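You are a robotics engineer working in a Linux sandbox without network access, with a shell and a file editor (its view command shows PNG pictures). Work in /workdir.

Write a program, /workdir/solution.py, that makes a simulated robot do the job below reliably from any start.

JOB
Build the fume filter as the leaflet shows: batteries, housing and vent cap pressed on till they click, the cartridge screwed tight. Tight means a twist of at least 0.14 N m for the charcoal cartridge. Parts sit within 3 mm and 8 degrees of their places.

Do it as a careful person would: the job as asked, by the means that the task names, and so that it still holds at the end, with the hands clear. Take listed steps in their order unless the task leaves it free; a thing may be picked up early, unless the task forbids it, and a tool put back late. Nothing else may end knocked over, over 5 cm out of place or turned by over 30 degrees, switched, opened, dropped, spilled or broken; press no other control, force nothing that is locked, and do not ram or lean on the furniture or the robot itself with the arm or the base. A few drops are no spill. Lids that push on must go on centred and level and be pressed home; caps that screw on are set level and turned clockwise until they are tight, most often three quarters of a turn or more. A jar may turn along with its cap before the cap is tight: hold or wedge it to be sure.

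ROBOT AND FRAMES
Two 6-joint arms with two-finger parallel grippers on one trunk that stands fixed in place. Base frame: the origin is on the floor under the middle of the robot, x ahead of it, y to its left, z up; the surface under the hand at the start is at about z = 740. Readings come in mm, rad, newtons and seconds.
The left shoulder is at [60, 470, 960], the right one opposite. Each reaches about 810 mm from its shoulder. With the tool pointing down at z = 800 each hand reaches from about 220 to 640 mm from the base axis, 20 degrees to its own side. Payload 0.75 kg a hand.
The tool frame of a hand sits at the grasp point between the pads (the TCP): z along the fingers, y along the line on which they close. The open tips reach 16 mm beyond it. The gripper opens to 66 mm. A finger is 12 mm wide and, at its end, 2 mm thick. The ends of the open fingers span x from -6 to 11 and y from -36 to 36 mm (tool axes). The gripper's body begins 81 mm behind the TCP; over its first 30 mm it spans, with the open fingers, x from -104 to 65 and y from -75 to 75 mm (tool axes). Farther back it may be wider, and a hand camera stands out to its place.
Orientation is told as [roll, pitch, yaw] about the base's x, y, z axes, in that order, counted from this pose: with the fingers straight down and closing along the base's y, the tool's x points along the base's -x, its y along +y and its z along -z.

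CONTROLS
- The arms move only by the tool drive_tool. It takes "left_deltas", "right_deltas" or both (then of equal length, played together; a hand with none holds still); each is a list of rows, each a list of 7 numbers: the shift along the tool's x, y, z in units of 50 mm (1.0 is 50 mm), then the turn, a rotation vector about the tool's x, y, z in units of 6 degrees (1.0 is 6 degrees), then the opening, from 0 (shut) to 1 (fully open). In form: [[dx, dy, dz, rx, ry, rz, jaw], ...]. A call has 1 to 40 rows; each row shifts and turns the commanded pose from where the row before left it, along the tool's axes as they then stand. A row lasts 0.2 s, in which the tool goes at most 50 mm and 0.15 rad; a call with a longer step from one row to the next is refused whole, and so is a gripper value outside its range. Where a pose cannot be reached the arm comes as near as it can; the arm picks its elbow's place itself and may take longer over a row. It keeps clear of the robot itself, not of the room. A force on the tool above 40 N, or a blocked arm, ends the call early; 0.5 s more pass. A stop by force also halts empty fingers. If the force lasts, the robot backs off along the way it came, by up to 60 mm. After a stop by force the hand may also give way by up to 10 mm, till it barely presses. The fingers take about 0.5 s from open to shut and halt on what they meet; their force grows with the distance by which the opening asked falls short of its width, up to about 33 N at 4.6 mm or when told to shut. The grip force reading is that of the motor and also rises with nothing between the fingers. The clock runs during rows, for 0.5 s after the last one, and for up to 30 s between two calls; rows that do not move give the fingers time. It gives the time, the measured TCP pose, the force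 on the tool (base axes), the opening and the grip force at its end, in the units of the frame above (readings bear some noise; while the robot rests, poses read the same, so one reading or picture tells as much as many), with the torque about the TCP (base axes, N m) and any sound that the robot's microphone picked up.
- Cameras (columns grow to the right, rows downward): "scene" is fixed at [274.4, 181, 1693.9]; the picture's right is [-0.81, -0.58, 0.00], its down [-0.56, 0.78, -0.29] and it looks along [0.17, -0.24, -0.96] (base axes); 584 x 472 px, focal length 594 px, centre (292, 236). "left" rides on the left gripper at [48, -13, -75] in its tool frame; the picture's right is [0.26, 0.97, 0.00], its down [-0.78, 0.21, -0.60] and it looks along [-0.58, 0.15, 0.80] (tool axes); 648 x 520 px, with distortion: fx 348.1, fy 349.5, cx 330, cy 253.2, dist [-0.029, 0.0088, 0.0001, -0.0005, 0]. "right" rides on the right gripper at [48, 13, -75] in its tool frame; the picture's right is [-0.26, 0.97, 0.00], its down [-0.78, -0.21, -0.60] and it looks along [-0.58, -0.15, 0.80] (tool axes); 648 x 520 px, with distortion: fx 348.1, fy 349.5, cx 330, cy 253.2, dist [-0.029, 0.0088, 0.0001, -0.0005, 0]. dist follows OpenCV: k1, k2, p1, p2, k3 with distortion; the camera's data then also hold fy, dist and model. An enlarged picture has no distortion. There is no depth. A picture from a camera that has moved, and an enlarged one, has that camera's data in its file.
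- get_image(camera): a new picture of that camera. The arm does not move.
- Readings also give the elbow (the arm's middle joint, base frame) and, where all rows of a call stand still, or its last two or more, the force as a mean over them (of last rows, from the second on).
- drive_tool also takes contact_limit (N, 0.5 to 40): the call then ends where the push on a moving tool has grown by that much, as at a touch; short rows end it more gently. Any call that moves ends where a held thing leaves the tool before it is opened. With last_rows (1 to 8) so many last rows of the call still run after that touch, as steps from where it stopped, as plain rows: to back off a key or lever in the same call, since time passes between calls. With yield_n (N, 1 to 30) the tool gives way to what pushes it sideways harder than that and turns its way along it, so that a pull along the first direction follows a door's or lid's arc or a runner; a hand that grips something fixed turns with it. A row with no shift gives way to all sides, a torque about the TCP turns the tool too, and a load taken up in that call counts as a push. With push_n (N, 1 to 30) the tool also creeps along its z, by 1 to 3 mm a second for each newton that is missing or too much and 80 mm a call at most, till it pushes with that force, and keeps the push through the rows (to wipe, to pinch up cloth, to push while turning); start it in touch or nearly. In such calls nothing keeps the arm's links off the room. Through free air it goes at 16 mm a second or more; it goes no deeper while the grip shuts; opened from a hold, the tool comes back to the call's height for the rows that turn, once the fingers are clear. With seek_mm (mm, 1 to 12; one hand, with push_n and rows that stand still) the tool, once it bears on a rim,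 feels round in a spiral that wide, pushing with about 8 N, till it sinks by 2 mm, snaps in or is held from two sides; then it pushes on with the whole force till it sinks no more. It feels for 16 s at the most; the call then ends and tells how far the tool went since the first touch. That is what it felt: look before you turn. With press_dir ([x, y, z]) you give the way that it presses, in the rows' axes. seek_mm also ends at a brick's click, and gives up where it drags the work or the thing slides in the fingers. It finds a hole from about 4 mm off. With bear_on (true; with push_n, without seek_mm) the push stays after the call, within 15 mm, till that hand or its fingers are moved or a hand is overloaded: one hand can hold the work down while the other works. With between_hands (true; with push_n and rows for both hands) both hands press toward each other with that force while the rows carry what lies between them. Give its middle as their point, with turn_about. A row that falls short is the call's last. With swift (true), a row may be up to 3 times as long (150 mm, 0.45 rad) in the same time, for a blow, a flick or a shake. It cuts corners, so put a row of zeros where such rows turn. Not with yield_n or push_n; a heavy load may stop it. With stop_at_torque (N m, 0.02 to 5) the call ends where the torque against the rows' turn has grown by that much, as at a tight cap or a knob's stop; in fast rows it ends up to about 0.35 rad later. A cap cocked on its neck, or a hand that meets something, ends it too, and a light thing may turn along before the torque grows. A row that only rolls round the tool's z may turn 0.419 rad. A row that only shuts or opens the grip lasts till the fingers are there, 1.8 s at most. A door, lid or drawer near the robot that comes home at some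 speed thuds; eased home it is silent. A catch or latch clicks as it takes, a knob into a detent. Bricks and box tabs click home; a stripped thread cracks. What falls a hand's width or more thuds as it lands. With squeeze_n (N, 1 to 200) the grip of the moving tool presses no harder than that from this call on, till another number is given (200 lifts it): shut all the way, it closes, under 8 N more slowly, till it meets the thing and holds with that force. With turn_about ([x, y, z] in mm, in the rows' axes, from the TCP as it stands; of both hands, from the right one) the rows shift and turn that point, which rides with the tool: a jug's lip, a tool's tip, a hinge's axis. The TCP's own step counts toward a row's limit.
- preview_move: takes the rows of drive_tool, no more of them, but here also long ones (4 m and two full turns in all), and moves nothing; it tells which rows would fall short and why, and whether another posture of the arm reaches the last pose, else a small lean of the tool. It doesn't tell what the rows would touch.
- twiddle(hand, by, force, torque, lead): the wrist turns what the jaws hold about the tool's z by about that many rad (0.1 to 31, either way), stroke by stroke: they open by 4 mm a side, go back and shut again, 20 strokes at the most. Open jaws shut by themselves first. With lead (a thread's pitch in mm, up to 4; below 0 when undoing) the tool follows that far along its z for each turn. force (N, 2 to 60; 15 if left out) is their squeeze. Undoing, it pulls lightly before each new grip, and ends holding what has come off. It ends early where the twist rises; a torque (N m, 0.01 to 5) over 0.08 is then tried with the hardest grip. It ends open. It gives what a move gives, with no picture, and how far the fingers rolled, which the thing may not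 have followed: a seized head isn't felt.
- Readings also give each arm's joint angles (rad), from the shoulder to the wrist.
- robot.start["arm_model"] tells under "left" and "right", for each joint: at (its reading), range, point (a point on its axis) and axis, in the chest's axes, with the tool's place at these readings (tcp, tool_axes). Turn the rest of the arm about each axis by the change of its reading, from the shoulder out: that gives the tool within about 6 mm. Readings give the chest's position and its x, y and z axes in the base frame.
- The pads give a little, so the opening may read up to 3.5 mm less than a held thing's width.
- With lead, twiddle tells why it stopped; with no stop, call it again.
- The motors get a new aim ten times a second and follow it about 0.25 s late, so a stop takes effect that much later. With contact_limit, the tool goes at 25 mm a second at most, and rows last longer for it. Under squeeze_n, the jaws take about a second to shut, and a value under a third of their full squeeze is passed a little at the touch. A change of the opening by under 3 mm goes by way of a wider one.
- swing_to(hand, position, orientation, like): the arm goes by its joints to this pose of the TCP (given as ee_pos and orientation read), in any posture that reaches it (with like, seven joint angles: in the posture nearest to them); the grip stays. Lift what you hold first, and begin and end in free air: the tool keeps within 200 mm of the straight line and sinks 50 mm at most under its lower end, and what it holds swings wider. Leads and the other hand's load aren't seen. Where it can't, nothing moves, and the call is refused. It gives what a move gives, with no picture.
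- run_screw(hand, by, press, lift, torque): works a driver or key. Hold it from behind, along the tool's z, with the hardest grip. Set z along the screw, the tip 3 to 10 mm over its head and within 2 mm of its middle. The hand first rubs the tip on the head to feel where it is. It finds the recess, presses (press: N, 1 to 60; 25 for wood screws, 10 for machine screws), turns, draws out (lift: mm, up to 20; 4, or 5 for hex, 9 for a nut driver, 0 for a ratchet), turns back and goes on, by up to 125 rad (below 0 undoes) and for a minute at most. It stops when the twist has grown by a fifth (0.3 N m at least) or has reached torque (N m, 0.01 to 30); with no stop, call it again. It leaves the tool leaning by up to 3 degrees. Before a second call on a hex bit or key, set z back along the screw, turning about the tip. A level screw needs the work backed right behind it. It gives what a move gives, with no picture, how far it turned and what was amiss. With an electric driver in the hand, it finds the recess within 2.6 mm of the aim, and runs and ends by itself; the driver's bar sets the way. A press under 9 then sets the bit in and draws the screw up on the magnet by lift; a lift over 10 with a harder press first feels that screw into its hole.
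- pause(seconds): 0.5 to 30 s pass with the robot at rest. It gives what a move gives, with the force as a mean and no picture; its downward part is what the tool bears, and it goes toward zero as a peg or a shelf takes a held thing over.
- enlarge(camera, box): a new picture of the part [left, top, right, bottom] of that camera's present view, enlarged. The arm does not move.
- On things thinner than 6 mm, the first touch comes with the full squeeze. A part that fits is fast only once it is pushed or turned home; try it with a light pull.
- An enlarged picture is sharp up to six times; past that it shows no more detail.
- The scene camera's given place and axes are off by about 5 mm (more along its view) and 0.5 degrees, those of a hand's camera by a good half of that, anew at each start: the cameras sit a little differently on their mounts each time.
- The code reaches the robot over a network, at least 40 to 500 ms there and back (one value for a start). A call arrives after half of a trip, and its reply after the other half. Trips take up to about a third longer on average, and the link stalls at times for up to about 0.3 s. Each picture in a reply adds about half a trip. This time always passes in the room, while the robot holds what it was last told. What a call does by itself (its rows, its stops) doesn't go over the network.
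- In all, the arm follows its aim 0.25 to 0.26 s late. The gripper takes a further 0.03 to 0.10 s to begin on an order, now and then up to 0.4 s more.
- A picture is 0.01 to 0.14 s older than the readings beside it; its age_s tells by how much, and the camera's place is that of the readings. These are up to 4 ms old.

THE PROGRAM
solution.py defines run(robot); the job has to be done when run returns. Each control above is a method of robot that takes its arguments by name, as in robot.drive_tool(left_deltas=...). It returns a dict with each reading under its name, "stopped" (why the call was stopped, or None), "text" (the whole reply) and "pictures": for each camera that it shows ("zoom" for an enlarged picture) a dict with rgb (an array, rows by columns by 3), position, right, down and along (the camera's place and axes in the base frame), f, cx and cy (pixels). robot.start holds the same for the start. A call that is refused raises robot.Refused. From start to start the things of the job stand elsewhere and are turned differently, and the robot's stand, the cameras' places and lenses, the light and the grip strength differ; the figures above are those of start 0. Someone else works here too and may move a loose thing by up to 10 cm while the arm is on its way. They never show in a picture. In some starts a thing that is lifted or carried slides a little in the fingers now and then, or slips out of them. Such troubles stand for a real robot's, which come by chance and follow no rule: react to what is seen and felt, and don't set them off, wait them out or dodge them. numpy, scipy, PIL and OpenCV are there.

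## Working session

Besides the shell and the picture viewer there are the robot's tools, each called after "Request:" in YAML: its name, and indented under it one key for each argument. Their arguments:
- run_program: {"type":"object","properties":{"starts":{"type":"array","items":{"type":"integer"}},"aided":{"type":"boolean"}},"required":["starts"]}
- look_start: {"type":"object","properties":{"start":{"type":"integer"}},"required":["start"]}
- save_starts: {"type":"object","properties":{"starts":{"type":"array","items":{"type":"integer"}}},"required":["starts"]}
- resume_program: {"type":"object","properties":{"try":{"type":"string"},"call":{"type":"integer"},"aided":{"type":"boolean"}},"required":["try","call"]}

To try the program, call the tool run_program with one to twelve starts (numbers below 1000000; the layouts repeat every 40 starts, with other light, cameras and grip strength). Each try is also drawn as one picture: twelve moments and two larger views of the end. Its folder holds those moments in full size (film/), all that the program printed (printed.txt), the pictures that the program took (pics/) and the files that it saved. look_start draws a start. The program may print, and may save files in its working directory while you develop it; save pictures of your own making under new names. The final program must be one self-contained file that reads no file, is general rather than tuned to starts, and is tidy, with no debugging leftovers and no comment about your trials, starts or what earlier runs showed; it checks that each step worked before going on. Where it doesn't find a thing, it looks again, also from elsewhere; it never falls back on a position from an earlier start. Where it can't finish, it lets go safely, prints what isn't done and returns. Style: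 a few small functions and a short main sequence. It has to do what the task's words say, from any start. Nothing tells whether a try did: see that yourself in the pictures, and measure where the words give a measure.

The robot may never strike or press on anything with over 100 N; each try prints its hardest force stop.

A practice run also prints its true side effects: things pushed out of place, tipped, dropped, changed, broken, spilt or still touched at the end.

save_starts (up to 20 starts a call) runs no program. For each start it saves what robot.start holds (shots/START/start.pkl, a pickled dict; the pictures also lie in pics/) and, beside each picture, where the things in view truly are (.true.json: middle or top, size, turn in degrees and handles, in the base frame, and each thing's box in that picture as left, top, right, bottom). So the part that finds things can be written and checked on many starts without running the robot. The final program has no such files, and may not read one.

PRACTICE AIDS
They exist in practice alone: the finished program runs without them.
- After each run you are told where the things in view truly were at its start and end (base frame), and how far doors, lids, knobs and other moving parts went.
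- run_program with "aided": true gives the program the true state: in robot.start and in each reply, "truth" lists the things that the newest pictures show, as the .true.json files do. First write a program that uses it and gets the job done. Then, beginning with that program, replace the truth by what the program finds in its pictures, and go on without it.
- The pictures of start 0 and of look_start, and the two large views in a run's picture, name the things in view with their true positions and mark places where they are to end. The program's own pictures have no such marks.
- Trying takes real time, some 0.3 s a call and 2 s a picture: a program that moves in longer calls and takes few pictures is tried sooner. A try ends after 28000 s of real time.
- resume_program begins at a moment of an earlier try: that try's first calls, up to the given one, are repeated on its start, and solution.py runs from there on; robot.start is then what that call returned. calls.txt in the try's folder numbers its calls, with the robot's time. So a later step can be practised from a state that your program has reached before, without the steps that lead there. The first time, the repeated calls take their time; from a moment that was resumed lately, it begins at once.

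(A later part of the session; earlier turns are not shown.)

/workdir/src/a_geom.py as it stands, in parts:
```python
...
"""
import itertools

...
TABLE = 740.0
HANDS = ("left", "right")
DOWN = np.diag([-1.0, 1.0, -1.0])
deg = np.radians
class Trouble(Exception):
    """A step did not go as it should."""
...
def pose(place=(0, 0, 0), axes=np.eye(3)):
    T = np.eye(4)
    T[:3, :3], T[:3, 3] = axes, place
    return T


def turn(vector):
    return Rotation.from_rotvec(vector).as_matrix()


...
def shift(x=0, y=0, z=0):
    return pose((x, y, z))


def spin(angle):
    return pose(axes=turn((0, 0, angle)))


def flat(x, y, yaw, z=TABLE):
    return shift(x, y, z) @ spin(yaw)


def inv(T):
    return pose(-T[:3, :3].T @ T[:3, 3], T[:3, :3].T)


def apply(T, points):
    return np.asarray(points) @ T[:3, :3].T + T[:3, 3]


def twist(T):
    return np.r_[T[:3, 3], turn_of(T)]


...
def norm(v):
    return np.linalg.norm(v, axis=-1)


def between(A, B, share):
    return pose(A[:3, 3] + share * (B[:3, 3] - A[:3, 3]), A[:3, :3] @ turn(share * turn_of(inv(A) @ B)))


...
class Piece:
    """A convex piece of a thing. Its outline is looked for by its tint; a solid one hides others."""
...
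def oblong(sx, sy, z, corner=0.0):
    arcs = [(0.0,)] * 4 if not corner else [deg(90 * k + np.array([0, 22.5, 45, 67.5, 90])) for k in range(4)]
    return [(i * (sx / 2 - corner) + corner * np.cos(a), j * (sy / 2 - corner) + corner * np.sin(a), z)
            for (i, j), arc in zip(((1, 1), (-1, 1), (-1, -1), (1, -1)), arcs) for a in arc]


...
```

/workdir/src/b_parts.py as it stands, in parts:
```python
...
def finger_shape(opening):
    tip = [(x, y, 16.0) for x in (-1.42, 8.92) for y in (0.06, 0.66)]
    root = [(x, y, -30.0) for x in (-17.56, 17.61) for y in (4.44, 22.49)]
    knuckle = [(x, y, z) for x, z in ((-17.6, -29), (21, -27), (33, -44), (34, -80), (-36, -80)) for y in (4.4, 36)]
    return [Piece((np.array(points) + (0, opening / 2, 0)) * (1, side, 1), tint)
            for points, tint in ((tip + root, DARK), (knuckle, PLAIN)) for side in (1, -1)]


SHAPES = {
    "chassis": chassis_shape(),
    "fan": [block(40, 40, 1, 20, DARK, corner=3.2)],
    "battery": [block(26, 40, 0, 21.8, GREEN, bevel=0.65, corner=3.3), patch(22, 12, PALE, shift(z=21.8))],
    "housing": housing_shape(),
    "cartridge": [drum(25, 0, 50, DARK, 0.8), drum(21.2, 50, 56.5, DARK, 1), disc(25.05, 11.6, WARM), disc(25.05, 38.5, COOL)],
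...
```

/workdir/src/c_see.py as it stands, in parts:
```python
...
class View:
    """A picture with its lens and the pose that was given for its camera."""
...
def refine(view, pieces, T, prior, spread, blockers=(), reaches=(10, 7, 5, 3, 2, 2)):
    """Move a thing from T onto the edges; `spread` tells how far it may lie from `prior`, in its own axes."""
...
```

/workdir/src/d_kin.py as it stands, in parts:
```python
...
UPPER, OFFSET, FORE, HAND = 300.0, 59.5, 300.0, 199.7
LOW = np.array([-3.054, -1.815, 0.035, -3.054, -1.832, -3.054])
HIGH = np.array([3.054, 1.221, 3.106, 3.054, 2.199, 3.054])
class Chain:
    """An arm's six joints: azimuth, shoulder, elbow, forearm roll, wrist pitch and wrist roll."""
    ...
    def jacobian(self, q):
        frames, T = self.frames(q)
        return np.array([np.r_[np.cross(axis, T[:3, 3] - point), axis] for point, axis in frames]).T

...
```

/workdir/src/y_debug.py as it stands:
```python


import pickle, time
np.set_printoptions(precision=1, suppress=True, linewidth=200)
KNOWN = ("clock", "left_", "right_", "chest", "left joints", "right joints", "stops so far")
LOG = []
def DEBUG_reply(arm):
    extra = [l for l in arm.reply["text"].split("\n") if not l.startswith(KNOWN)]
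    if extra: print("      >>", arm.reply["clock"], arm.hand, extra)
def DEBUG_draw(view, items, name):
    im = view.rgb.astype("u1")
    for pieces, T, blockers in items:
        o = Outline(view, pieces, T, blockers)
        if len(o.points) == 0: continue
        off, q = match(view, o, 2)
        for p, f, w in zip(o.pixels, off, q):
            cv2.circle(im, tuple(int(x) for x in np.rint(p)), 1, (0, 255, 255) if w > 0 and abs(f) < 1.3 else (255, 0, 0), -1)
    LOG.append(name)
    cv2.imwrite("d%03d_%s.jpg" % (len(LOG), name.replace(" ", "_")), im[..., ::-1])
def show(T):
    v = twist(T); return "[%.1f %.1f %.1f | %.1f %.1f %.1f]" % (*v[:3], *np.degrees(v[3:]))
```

View /workdir/tmp/a.png

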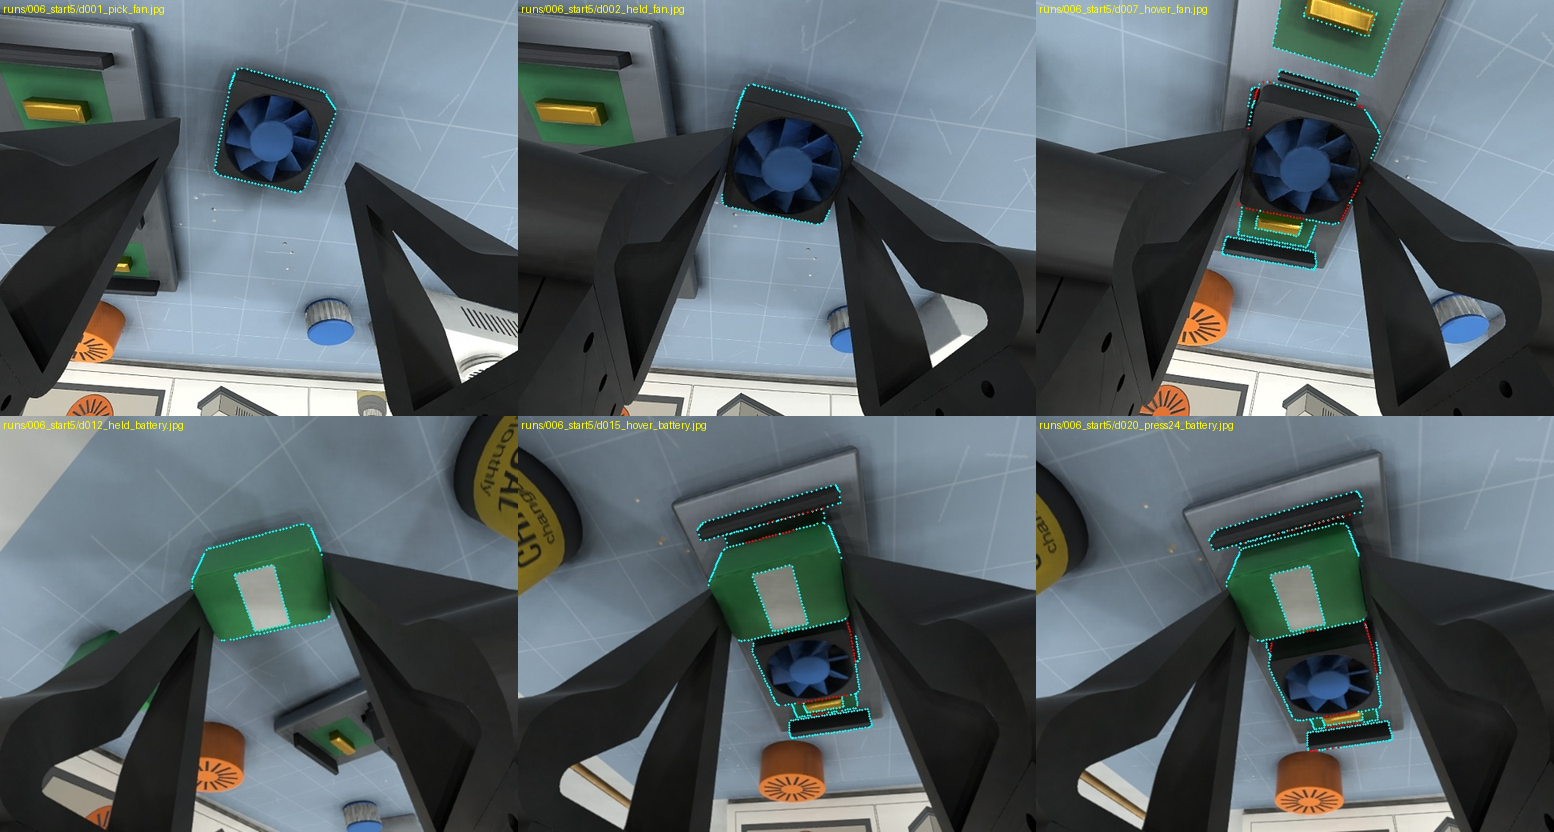

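```bash
cd /workdir
cat > src/e_arm.py <<'EOF'


# ---------------------------------------------------------------- moving an arm

STICTION = np.array([2.0, 20.0, 7.5, 3.5, 3.5, 2.0]) * 1e-3
SAG = np.array([0.0, -11.0, 2.0, 0.0, -1.0, 0.0]) * 1e-3
STIFFNESS = np.array([300.0, 310.0, 310.0, 120.0, 120.0, 120.0]) * 1e3
ROW_UNITS = np.r_[[50.0] * 3, [deg(6)] * 3]
OPEN = 66.0


class Arm:
    """One arm. Its methods speak of where the tool truly is, as its camera last measured against the readings."""

    def __init__(self, robot, hand):
        self.robot, self.hand = robot, hand
        shoulder = np.add(robot.start["arm_model"][hand]["point"][1], robot.start["chest position"])
        self.chain = Chain(shoulder, -1 if hand == "left" else 1)
        self.slack_place, self.slack_axes, self.sag = np.zeros(3), np.eye(3), SAG.copy()
        self.jaw, self.sounds = OPEN, ""
        self.take(robot.start)
        self.aim = self.read
        self.mount = inv(self.read) @ View(robot.start["pictures"][hand]).pose

    def take(self, reply):
        axes = Rotation.from_euler("xyz", reply[self.hand + "_orientation"]).as_matrix() @ DOWN
        self.read, self.reply = pose(reply[self.hand + "_ee_pos"], axes), reply
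        self.width = reply[self.hand + "_gripper_width"]
        self.sounds += "".join(line for line in reply["text"].splitlines() if line.startswith("heard"))
        DEBUG_reply(self)  #D

    @property
    def tool(self):
        return pose(self.read[:3, 3] + self.slack_place, self.slack_axes @ self.read[:3, :3])

    def fix(self, tool):
        self.slack_place, self.slack_axes = tool[:3, 3] - self.read[:3, 3], tool[:3, :3] @ self.read[:3, :3].T

    def joints(self, tool):
        return self.chain.joints(pose(tool[:3, 3] - self.slack_place, self.slack_axes.T @ tool[:3, :3]))

    def drive(self, aims, **options):
        """Send commanded poses, one a row. Returns whether all of them ran."""
        for first in range(0, len(aims), 40):
            part = [self.aim] + aims[first:first + 40]
            rows = [[*map(float, twist(inv(a) @ b) / ROW_UNITS), self.jaw / OPEN] for a, b in zip(part, part[1:])]
            self.take(self.robot.drive_tool(**{self.hand + "_deltas": rows}, **options))
            if self.reply["stopped"] or "out of reach" in self.reply["text"]:
                self.aim = self.read
                return False
            self.aim = part[-1]
        return True

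    def command(self, angles, **options):
        """Command these joint angles one after the other, in as many rows as that takes."""
        poses = [self.aim]
        for q in angles:
            start, end = poses[-1], self.chain.tool(np.clip(q, LOW, HIGH))
            count = int(np.max(norm(twist(inv(start) @ end).reshape(2, 3)) / (48, 0.145))) + 1
            poses += [between(start, end, (k + 1) / count) for k in range(count)]
        return self.drive(poses[1:], **options)

    def follow(self, path, press=0.0, **options):
        """Run through joint angles, each led by its joint's friction; then push down by `press` newtons, or rest."""
        path = np.array([self.chain.joints(self.read), *path])
        if np.any(path[1:] < LOW) or np.any(path[1:] > HIGH):
            raise Trouble(f"the {self.hand} arm does not reach there")
        aims = list(path[1:] + self.sag + STICTION * np.tanh(np.diff(path, axis=0) / 1e-3))
        if press:
            aims += [aims[-1] + self.give(press * share) for share in np.linspace(0, 1, int(press / 3) + 2)[1:]]
        return self.command(aims + [aims[-1]] * 2 + ([] if press else [path[-1] + self.sag]), **options)

    def give(self, force):
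        """How far the joints must be told to go on for the tool to push straight down with this force."""
        return -force * self.chain.jacobian(self.chain.joints(self.read))[2] / STIFFNESS

    def line(self, goal, step=12.0):
        start = self.tool
        count = int(np.max(norm(twist(inv(start) @ goal).reshape(2, 3)) / (step, 0.1))) + 1
        return [self.joints(between(start, goal, (k + 1) / count)) for k in range(count)]

    def arc(self, goal):
        """A path by the joints on which the height changes evenly."""
        a, b = self.chain.joints(self.read), self.joints(goal)
        count = int(max(norm(goal[:3, 3] - self.tool[:3, 3]) / 32, norm(b - a) / 0.14)) + 2
        path = []
        for share in 0.5 - 0.5 * np.cos(np.linspace(0, np.pi, count + 3)[1:]):
            T = self.chain.tool(a + share * (b - a))
            T[2, 3] = max(T[2, 3], self.read[2, 3] + share * (goal[2, 3] - self.tool[2, 3]))
            q = self.chain.joints(T)
            path.append(q if q[2] > 0 else a + share * (b - a))
        return path

    def travel(self, path):
        """Follow a path through free air, and learn from the miss how the joints sag."""
        if not self.follow(path):
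            raise Trouble(f"the {self.hand} arm fell short: {self.reply['stopped'] or 'out of reach'}")
        self.sag += 0.5 * np.clip(path[-1] - self.chain.joints(self.read), -0.008, 0.008)

    def move(self, goal, step=12.0):
        self.travel(self.line(goal, step))

    def rest(self):
        self.follow([self.chain.joints(self.read)])

    def grip(self, opening):
        self.jaw = float(np.clip(opening, 0, OPEN))
        self.drive([self.aim] * 3)

    def view(self):
        return View(self.robot.get_image(camera=self.hand)["pictures"][self.hand])

    def fingers(self):
        return finger_shape(self.width), inv(self.mount), 1.5

    def calibrate(self, view):
        """Find how the camera sits on its mount, from the fingers in its picture."""
        given, tips = inv(self.mount), finger_shape(self.width)
        fits = [refine(view, tips, given @ shift(x, 0, z), given, [2.5] * 3 + [0.004] * 3, reaches=(30, 20, 12, 8, 5, 3, 2, 2))
                for x, z in ((0, 0), (3, 3), (-3, -3), (3, -3), (-3, 3))]
        T, score = max(fits, key=lambda fit: fit[1])
        self.mount = inv(T)
        return score
EOF
cat > src/f_plan.py <<'EOF'


# ---------------------------------------------------------------- the things on the table

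class Kind(NamedTuple):
    size: tuple          # length, width and height
    sides: int           # in how many turns it looks the same
    pinch: float         # the height at which the pads take it
    seats: tuple = ()    # where it goes, on the chassis
    entry: float = 0.0   # how far above its seat it may first touch
    press: float = 0.0   # newtons with which it is set down, or pressed home at the most
    clicks: bool = False


ROUND = 24
KINDS = {
    "chassis": Kind((152, 68, 21), 2, 17),
    "fan": Kind((40, 40, 20), 4, 16, (shift(z=10),), 7, 6),
    "battery": Kind((26, 40, 22), 2, 14, (shift(45, 0, 11), shift(-45, 0, 11)), 7, 24, True),
    "housing": Kind((140, 56, 40), 2, 16, (shift(z=11),), 23, 30, True),
    "cartridge": Kind((50, 50, 57), ROUND, 32, (shift(z=41),), 10, 6),
    "dust filter": Kind((34, 34, 20), ROUND, 18, (shift(z=91),), 7, 4),
    "vent cap": Kind((50, 50, 25), ROUND, 15, (shift(z=91),), 21, 30, True),
}


class Thing:
    """A part, with the parts that have been mounted on it."""

    def __init__(self, name, at):
        self.name, self.kind, self.pose = name, KINDS[name], at
        self.pieces, self.top = list(SHAPES[name]), self.kind.size[2]
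        self.radius = max(norm(p.points[:, :2]).max() for p in self.pieces)

    def add(self, part, seat):
        self.pieces += [Piece(apply(seat, p.points), p.tint, p.solid) for p in part.pieces]
        self.top = max(self.top, seat[2, 3] + part.top)

    def gap(self, points, most=25.0):
        local = apply(inv(self.pose), points)
        local = local[(local[:, 2] < self.top + most) & (norm(local[:, :2]) < self.radius + most)]
        solid = [p.planes for p in self.pieces if p.solid and len(local)]
        return min([most] + [(local @ planes[:, :3].T + planes[:, 3]).max(1).min() for planes in solid])


# ---------------------------------------------------------------- choosing a hand and a grasp

PADS = 10.0
LEANS = deg([0, 8, 16, 24, 32, 40, -10, -20, -30])


class Grasp(NamedTuple):
    cost: float
    arm: Arm
    hold: np.ndarray     # the part's pose in the tool's frame
    width: float
    start: np.ndarray    # the part's pose where it is taken, and where it is put, each in the turn that suits
    end: np.ndarray


@functools.lru_cache(None)
def hand_points(opening):
    """Points all over the fingers and on the front of the gripper's body, in the tool's frame."""
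    points = [(x, y, z) for x in np.linspace(-104, 65, 10) for y in np.linspace(-75, 75, 9) for z in (-81, -111)]
    for z in np.r_[16:-30:-6, -30:-81:-12]:
        low, high, thick = (np.interp(z, (-80, -30, 16), v) for v in ((-36, -18, -1.5), (34, 18, 9), (36, 23, 1)))
        points += [(x, side * (opening / 2 + y), z) for x in np.linspace(low, high, 4) for y in (0, thick) for side in (1, -1)]
    return np.array(points)


def holds(thing, leans):
    """The ways to hold a part: its pose in the tool's frame, the width between the pads, and a price."""
    kind, pads = thing.kind, 0.0 if thing.kind.sides == ROUND else 3.75
    for across in (1, 0) if thing.name in ("battery", "chassis") else (1,):
        for lean in leans:
            tool = spin(np.pi / 2 * (1 - across)) @ pose((0, 0, kind.pinch), turn((0, -lean, 0)) @ DOWN) @ shift(-pads, 0, -PADS)
            yield inv(tool), min(kind.size[across], 47 if thing.name == "chassis" else OPEN), (lean / 0.45) ** 2 + 0.7 * (1 - across) + 0.5 * (lean < 0)


def strain(arm, tool, rise):
    """How awkward it is for the arm to have the tool here and up to `rise` higher."""
    price = 0.0
    for q in (arm.joints(tool), arm.joints(shift(z=rise) @ tool)):
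        room = np.minimum(q - LOW, HIGH - q).min()
        if q[2] < 0.6 or room < 0.14 or q[4] < 0.3:
            return np.inf
        price += 5 * max(1.15 - q[2], 0) ** 2 + max(0.6 - room, 0) + 0.02 * q[5] ** 2
    return price if apply(tool, [(0, 0, -90), (0, 0, -HAND)])[:, 0].min() > 245 else np.inf


def crowding(tool, opening, wall, loose, fixed=()):
    """A price for the hand's coming near the loose things, the assembly or the leaflet that leans back from `wall`."""
    points = apply(tool, hand_points(opening))
    leaflet = np.min(wall + 0.65 * (points[:, 2] - TABLE) - points[:, 0])
    least = min([leaflet] + [thing.gap(points) for thing in loose] + [4 * thing.gap(points) + 4 for thing in fixed])
    return np.inf if least < 3 else max(18 - least, 0) ** 2 / 50


def easiest(arm, thing, hold, opening, place, loose, fixed, rise):
    """Of the turns in which a part looks the same at `place`, the one that is easiest for the arm, with its price."""
    turned = [place @ spin(2 * np.pi * k / thing.kind.sides) for k in range(thing.kind.sides)]
    wall = max(555.0, apply(place, thing.pieces[0].points)[:, 0].max() + 10)
    best = np.inf, place
    for price, k in sorted((strain(arm, T @ inv(hold), rise), k) for k, T in enumerate(turned)):
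        if price < best[0]:
            price += crowding(turned[k] @ inv(hold), opening, wall, loose, fixed)
            best = min(best, (price, turned[k]), key=lambda choice: choice[0])
    return best


def plan(arms, thing, places, loose, fixed=(), leans=LEANS):
    """The best grasp to take a part to one of `places`; its cost is infinite if there is none."""
    best = Grasp(np.inf, *[None] * 5)
    for arm, (hold, width, price) in itertools.product(arms, holds(thing, leans)):
        if price < best.cost:
            taking, start = easiest(arm, thing, hold, min(width + 20, OPEN), thing.pose, [*loose, *fixed], (), 70)
            for place in places if price + taking < best.cost else ():
                putting, end = easiest(arm, thing, hold, width + 6, place, loose, fixed, 45)
                best = min(best, Grasp(price + taking + 1.5 * putting, arm, hold, width, start, end), key=lambda g: g.cost)
    return best


def free_spots(thing, others, count=6):
    """Poses for a part near the middle of the mat, where both arms work with ease and nothing is in the way."""
    rim = np.array(oblong(*thing.kind.size[:2], 5))
    rim = np.vstack([rim + share * (np.roll(rim, 1, 0) - rim) for share in np.arange(0, 1, 0.125)] + [rim * (0.5, 0, 1)])
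    turns = 1 if thing.kind.sides == ROUND else 6
    spots = []
    for x, y, k in itertools.product(range(300, 461, 20), range(-140, 141, 20), range(turns)):
        T = flat(x, y, 2 * np.pi / thing.kind.sides * k / turns)
        points = apply(T, rim)
        least = min([45] + [other.gap(points, 45) for other in others])
        if least > 15 and points[:, 0].min() > 255:
            spots.append((x + 1.5 * abs(y) - 2.5 * least, T))
    return [T for _, T in sorted(spots, key=lambda spot: spot[0])[:count * turns]]
EOF
sed -i 's/^import itertools$/import functools\nimport itertools\nfrom typing import NamedTuple/' src/a_geom.py
cat > build.sh <<'EOF'
#!/bin/bash
# build.sh dev|final [extra files]
cd /workdir; m=$1; shift
F="src/a_geom.py src/b_parts.py src/c_see.py src/d_kin.py src/e_arm.py src/f_plan.py $(ls src/g_*.py src/h_*.py 2>/dev/null)"
if [ $m = final ]; then cat $F | grep -v '#D$' > solution.py; elif [ $m = lib ]; then cat $F src/y_debug.py > lib.py; else cat $F src/y_debug.py "$@" > solution.py; fi
EOF
chmod +x build.sh
cat > plantest.py <<'EOF'
import sys,json,pickle,time
from lib import *
NAMES={'filter chassis':'chassis','filter fan':'fan','battery pack':'battery','filter housing':'housing','charcoal cartridge':'cartridge','dust filter':'dust filter','vent cap':'vent cap'}
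class R: pass
def load(s):
    r=R();r.start=pickle.load(open(f'shots/{s}/start.pkl','rb'));T={}
    for c in ('scene','left','right'):
        for t in json.load(open(f'shots/{s}/pics/000_{c}.true.json'))['things']:
            if t['name'] in NAMES: T[(t['name'],tuple(t['centre']))]=Thing(NAMES[t['name']],flat(*t['centre'][:2],deg(t['yaw'])))
    return r,list(T.values())
def desc(g):
    if g.arm is None: return 'NONE'
    lean=np.degrees(np.arcsin(g.hold[0,2]));q=[g.arm.joints(T@inv(g.hold))[2] for T in (g.start,g.end)]
    return '%.1f%s%d/%d(%.2f,%.2f)'%(g.cost,g.arm.hand[0].upper(),round(lean),g.width,*q)
if __name__=='__main__':
  for s in range(20):
    r,things=load(s);arms=[Arm(r,h) for h in HANDS];ch=[t for t in things if t.name=='chassis'][0];loose=[t for t in things if t is not ch];o=[];t0=time.time()
    sp=free_spots(ch,loose);g=plan(arms,ch,sp,loose);o.append('CH '+desc(g)+(' ->%d,%d'%tuple(g.end[:2,3]) if g.arm else ''))
    if len(sys.argv)>1 and g.arm: ch.pose=g.end
    for name in list(KINDS)[1:]:
        for seat in KINDS[name].seats:
            best=None
            for t in [t for t in loose if t.name==name]:
                g=plan(arms,t,[ch.pose@seat],[u for u in loose if u is not t],[ch],LEANS[:1] if name=='cartridge' else LEANS)
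                if best is None or g.cost<best[0].cost: best=g,t
            g,t=best;o.append(name[:3]+' '+desc(g));loose.remove(t);ch.add(t,seat)
    print(s,' | '.join(o),'%.1fs'%(time.time()-t0))
EOF
./build.sh lib && python3 plantest.py && echo && python3 plantest.py move
```

```text
0 CH 0.8L-16/47(1.43,1.50) ->380,40 | fan 0.6L-8/40(1.56,1.34) | bat 7.8R-32/26(1.93,1.03) | bat NONE | hou 3.3L-24/56(0.98,1.51) | car NONE | dus 0.1L-8/34(1.87,1.35) | ven 3.0R-32/50(1.59,0.98) 0.3s
1 CH 0.6L-8/47(1.43,1.43) ->380,60 | fan 0.4L-8/40(2.12,1.42) | bat 2.8L-32/40(0.99,1.57) | bat NONE | hou 0.7L-8/56(1.37,1.42) | car 0.3L0/50(1.35,1.29) | dus 1.9L-16/34(0.90,1.59) | ven 3.6R-40/50(1.59,1.03) 0.4s
2 CH 0.7R-8/47(1.18,1.52) ->420,-120 | fan NONE | bat 1.1R-8/40(2.06,1.07) | bat 1.9R-16/40(1.02,1.29) | hou NONE | car 0.7R0/50(1.55,1.09) | dus 1.0R-16/34(1.09,1.44) | ven 0.7R-16/50(1.32,1.44) 0.4s
3 CH 2.4L-24/47(1.01,1.29) ->420,0 | fan 4.1L-32/40(0.95,1.24) | bat 4.2R-32/40(1.86,0.88) | bat NONE | hou 2.3L-24/56(1.77,1.01) | car NONE | dus 1.5L-16/34(1.41,1.02) | ven 3.3R-40/50(1.46,1.15) 0.4s
4 CH 0.5L0/47(1.21,1.61) ->300,80 | fan NONE | bat 3.1R-16/40(1.18,1.24) | bat 3.9R-32/40(0.96,1.03) | hou 0.9L0/56(1.44,1.21) | car NONE | dus 0.1L-8/34(2.30,1.34) | ven 1.1R-24/50(1.64,1.23) 0.3s
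5 CH 1.1L-16/47(1.19,1.49) ->340,20 | fan 0.9L-8/40(1.65,1.13) | bat 1.5R-16/40(1.60,1.07) | bat 4.2R-32/40(1.24,0.91) | hou 1.2L-8/56(1.52,1.08) | car NONE | dus 0.5L-16/34(1.54,1.32) | ven 5.6R-32/50(0.89,1.41) 0.3s
6 CH 0.7L-8/47(1.14,1.65) ->300,60 | fan 2.2L-16/40(1.03,1.34) | bat 3.9R-32/40(1.12,0.98) | bat NONE | hou 1.6L-8/56(1.07,1.14) | car NONE | dus 0.3L-8/34(1.97,1.19) | ven 0.9R-16/50(1.55,1.11) 0.3s
7 CH 1.3R-16/47(1.13,1.41) ->300,20 | fan 1.0R-8/40(1.73,1.08) | bat 2.2R-16/40(1.89,0.95) | bat 1.7R-24/40(1.60,1.34) | hou NONE | car NONE | dus 2.2L-24/34(1.81,1.06) | ven 1.3R-24/50(1.23,1.45) 0.3s
8 CH 1.1R-16/47(1.25,1.43) ->400,-40 | fan 1.1R-8/40(1.58,1.07) | bat 0.5R-8/40(2.00,1.33) | bat 3.2R-32/40(1.01,1.29) | hou NONE | car 3.9R0/50(0.92,0.86) | dus 1.3L-16/34(1.74,1.04) | ven 0.5R-16/50(1.70,1.28) 0.3s
9 CH 0.5L-8/47(1.22,1.73) ->300,80 | fan 0.7L-8/40(1.54,1.27) | bat 1.7R-16/40(1.39,1.07) | bat 5.8R-24/26(1.16,1.61) | hou NONE | car 1.1R0/50(1.83,1.00) | dus 0.2L-8/34(1.90,1.26) | ven 0.5R-16/50(1.60,1.38) 0.3s
10 CH 4.0L-32/47(0.88,1.96) ->340,80 | fan 4.7L-32/40(1.58,0.89) | bat 3.9R-32/40(0.98,1.05) | bat NONE | hou NONE | car NONE | dus 3.4L30/34(1.75,1.02) | ven 2.6R-32/50(1.33,1.08) 0.3s
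11 CH 1.3R-16/47(1.09,1.44) ->460,-100 | fan NONE | bat 2.3R-24/40(1.83,0.99) | bat NONE | hou NONE | car NONE | dus 4.9L-32/34(2.31,0.95) | ven 0.6R-16/50(2.06,1.17) 0.3s
12 CH 0.9R-16/47(1.21,1.59) ->340,-40 | fan NONE | bat 0.6R-8/40(1.70,1.30) | bat NONE | hou NONE | car NONE | dus 1.0R-16/34(1.22,1.21) | ven 0.6R-16/50(2.26,1.22) 0.3s
13 CH 0.6L-8/47(1.29,1.47) ->300,20 | fan 0.9L-8/40(1.27,1.29) | bat 2.1R-8/40(1.01,1.07) | bat 2.6R-24/40(1.32,1.34) | hou NONE | car 0.7R0/50(1.36,1.10) | dus 0.2L-8/34(2.01,1.26) | ven 0.2R-8/50(2.05,1.27) 0.3s
14 CH 0.6L-8/47(1.16,1.65) ->300,60 | fan 3.6R-24/40(1.02,1.24) | bat 1.2R-8/40(2.20,1.05) | bat 3.2R-24/40(1.64,0.90) | hou 1.1L-8/56(1.37,1.16) | car NONE | dus 0.2L-8/34(1.71,1.21) | ven 0.7R-16/50(1.96,1.14) 0.3s
15 CH 2.5L-24/47(0.93,1.42) ->420,20 | fan 3.4L-24/40(1.64,0.93) | bat 4.4L-40/40(1.75,0.96) | bat 2.0L-24/40(1.22,1.19) | hou 2.8L-32/56(1.53,1.09) | car NONE | dus 2.2L-24/34(1.97,1.06) | ven 1.8L-24/50(1.42,1.06) 0.4s
16 CH 2.2L-24/47(0.95,1.66) ->360,40 | fan 3.1L-24/40(1.92,0.95) | bat 1.4L-16/40(1.55,1.07) | bat 4.4L-40/40(1.50,0.98) | hou 2.9L-32/56(1.47,1.13) | car NONE | dus 2.6L-24/34(1.72,1.01) | ven 2.7L-32/50(1.12,1.21) 0.4s
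17 CH 0.5R-8/47(1.39,1.49) ->400,-100 | fan NONE | bat 0.8R-8/40(1.92,1.14) | bat 0.3R-8/40(1.55,1.59) | hou NONE | car NONE | dus 7.7L-40/34(1.83,0.87) | ven 0.1R-8/50(1.91,1.38) 0.4s
18 CH 1.0L-16/47(1.21,1.51) ->400,60 | fan 1.2L-16/40(1.49,1.21) | bat NONE | bat 9.3R-32/26(1.57,0.86) | hou 1.4L-8/56(2.27,0.99) | car NONE | dus 0.6L-16/34(1.74,1.18) | ven 2.4L-32/50(1.03,1.52) 0.3s
19 CH 1.6R-16/47(0.95,1.75) ->340,-80 | fan 2.0L-16/40(2.27,0.99) | bat 4.2R-24/40(1.19,1.24) | bat 2.2L-16/40(2.00,1.28) | hou 1.7L-24/56(1.61,1.18) | car NONE | dus 1.4L-16/34(1.89,1.01) | ven 1.1R-24/50(1.58,1.29) 0.4s

0 CH 0.8L-16/47(1.43,1.50) ->380,40 | fan 0.5L-8/40(1.56,1.33) | bat 2.2R-16/40(1.91,0.96) | bat 6.6R-24/26(1.85,1.01) | hou 3.1L-24/56(0.98,1.64) | car NONE | dus 0.1L-8/34(1.87,1.30) | ven 1.1R-24/50(1.53,1.26) 0.3s
1 CH 0.6L-8/47(1.43,1.43) ->380,60 | fan 0.3L-8/40(2.12,1.42) | bat 3.5R-24/40(1.38,0.90) | bat 8.3R-32/26(1.14,1.03) | hou 0.6L-8/56(1.37,1.42) | car 0.4L0/50(1.35,1.25) | dus 1.9L-16/34(0.90,1.55) | ven 1.4R-24/50(1.45,1.14) 0.3s
2 CH 0.7R-8/47(1.18,1.52) ->420,-120 | fan NONE | bat 0.6R-8/40(2.06,1.27) | bat 1.7R-16/40(1.02,1.87) | hou NONE | car 0.1R0/50(1.55,1.36) | dus 1.0R-16/34(1.09,1.65) | ven 0.6R-8/50(1.11,1.50) 0.3s
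3 CH 2.4L-24/47(1.01,1.29) ->420,0 | fan 1.2R-16/40(1.89,1.15) | bat 9.2R-16/26(1.81,1.09) | bat 5.4R-16/26(1.88,1.18) | hou 1.4L-16/56(1.73,1.12) | car NONE | dus 1.0L-16/34(1.41,1.12) | ven 1.3R-24/50(1.24,1.32) 0.4s
4 CH 0.5L0/47(1.21,1.61) ->300,80 | fan NONE | bat 3.0R-16/40(1.18,1.33) | bat 3.6R-32/40(0.96,1.11) | hou 0.3L0/56(1.44,1.61) | car NONE | dus 0.0L0/34(2.18,1.57) | ven 1.1R-24/50(1.64,1.26) 0.2s
5 CH 1.1L-16/47(1.19,1.49) ->340,20 | fan 0.5L-8/40(1.65,1.35) | bat 2.1R-8/40(1.46,0.94) | bat 3.2R-16/40(1.02,0.94) | hou 0.6L-8/56(1.52,1.35) | car 2.0R0/50(1.56,0.91) | dus 0.3L-8/34(1.38,1.34) | ven 2.5R-32/50(1.04,1.62) 0.3s
6 CH 0.7L-8/47(1.14,1.65) ->300,60 | fan 1.8L-16/40(1.03,1.76) | bat 1.3R-16/40(1.32,1.43) | bat 4.9R-32/40(1.03,1.24) | hou 0.8L-8/56(1.07,1.65) | car 4.6R0/50(1.76,0.72) | dus 0.0L0/34(1.84,1.48) | ven 0.7R-16/50(1.55,1.20) 0.3s
7 CH 1.3R-16/47(1.13,1.41) ->300,20 | fan 0.6R-8/40(1.73,1.25) | bat 1.2R-16/40(1.89,1.16) | bat 1.1R-24/40(1.60,1.73) | hou NONE | car NONE | dus 0.2L-8/34(1.54,1.45) | ven 1.2R-16/50(1.01,1.42) 0.3s
8 CH 1.1R-16/47(1.25,1.43) ->400,-40 | fan 0.7R-8/40(1.58,1.25) | bat 1.1R-16/40(2.10,1.14) | bat 2.5R-24/40(0.88,1.79) | hou NONE | car 2.2R0/50(0.92,1.05) | dus 1.8L-24/34(1.85,1.18) | ven 0.5R-16/50(1.67,1.41) 0.4s
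9 CH 0.5L-8/47(1.22,1.73) ->300,80 | fan 0.2L0/40(1.42,1.60) | bat 1.1R-16/40(1.39,1.33) | bat NONE | hou 4.1R-40/56(0.94,1.49) | car NONE | dus 0.0L0/34(1.76,1.57) | ven 1.0R-24/50(1.74,1.27) 0.3s
10 CH 4.0L-32/47(0.88,1.96) ->340,80 | fan 1.0L-8/40(1.12,1.63) | bat 1.8R-16/40(1.02,1.28) | bat NONE | hou 2.3L-16/56(0.87,1.61) | car 1.9L0/50(0.84,1.49) | dus 0.3L0/34(1.30,1.45) | ven 1.7R-24/50(1.16,1.15) 0.3s
11 CH 1.3R-16/47(1.09,1.44) ->460,-100 | fan NONE | bat 5.3R-16/40(1.72,1.17) | bat NONE | hou NONE | car 0.9R0/50(1.36,1.07) | dus 7.0L-40/34(2.12,0.94) | ven 0.2R-8/50(1.94,1.25) 0.4s
12 CH 0.9R-16/47(1.21,1.59) ->340,-40 | fan 1.2L-16/40(1.65,1.22) | bat 0.8R-8/40(1.70,1.20) | bat NONE | hou NONE | car 4.6L0/50(1.47,0.72) | dus 0.6L-16/34(1.85,1.20) | ven 0.1R0/50(2.05,1.26) 0.3s
13 CH 0.6L-8/47(1.29,1.47) ->300,20 | fan 0.6L-8/40(1.27,1.47) | bat 1.2R-8/40(1.01,1.49) | bat 2.5R-24/40(1.32,1.32) | hou NONE | car 0.9R0/50(1.36,1.07) | dus 0.1L-8/34(2.01,1.45) | ven 0.2R-8/50(2.05,1.24) 0.3s
14 CH 0.6L-8/47(1.16,1.65) ->300,60 | fan 3.4R-24/40(1.02,1.35) | bat 0.6R-8/40(2.20,1.28) | bat 2.0R-24/40(1.64,1.07) | hou 0.4L-8/56(1.37,1.65) | car 5.3R0/50(1.05,0.72) | dus 0.4L-8/34(1.51,1.63) | ven 0.6R-16/50(1.96,1.20) 0.3s
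15 CH 2.5L-24/47(0.93,1.42) ->420,20 | fan 1.1L-16/40(2.04,1.25) | bat 1.8L-24/40(1.62,1.14) | bat 1.3L-16/40(1.02,1.52) | hou 1.1L-16/56(1.47,1.25) | car NONE | dus 0.6L-16/34(1.88,1.23) | ven 0.9L-16/50(1.28,1.23) 0.3s
16 CH 2.2L-24/47(0.95,1.66) ->360,40 | fan 0.4L-8/40(1.99,1.39) | bat 1.0L-8/40(1.52,1.12) | bat 1.6L-8/40(1.39,1.60) | hou 0.8L-8/56(1.25,1.39) | car NONE | dus 0.2L-8/34(1.43,1.37) | ven 0.9R-16/50(1.46,1.13) 0.3s
17 CH 0.5R-8/47(1.39,1.49) ->400,-100 | fan 5.0L-40/40(2.31,1.02) | bat 0.6R-8/40(1.92,1.29) | bat 0.2R-8/40(1.55,1.65) | hou 6.5L-32/56(1.07,0.85) | car NONE | dus 4.4L-32/34(1.74,1.01) | ven 0.1R0/50(1.80,1.33) 0.3s
18 CH 1.0L-16/47(1.21,1.51) ->400,60 | fan 0.7L-8/40(1.33,1.35) | bat 6.2R-24/26(1.51,1.16) | bat NONE | hou 0.5L-8/56(2.27,1.35) | car 0.4L0/50(1.84,1.16) | dus 0.2L-8/34(1.60,1.32) | ven 1.7R-24/50(1.56,1.06) 0.3s
19 CH 1.6R-16/47(0.95,1.75) ->340,-80 | fan 2.1L-24/40(2.29,1.17) | bat 3.5R-24/40(1.19,1.68) | bat 6.3L-24/26(1.71,1.14) | hou NONE | car NONE | dus 1.4R-16/34(0.99,1.75) | ven 0.7R0/50(1.05,1.46) 0.4s
```

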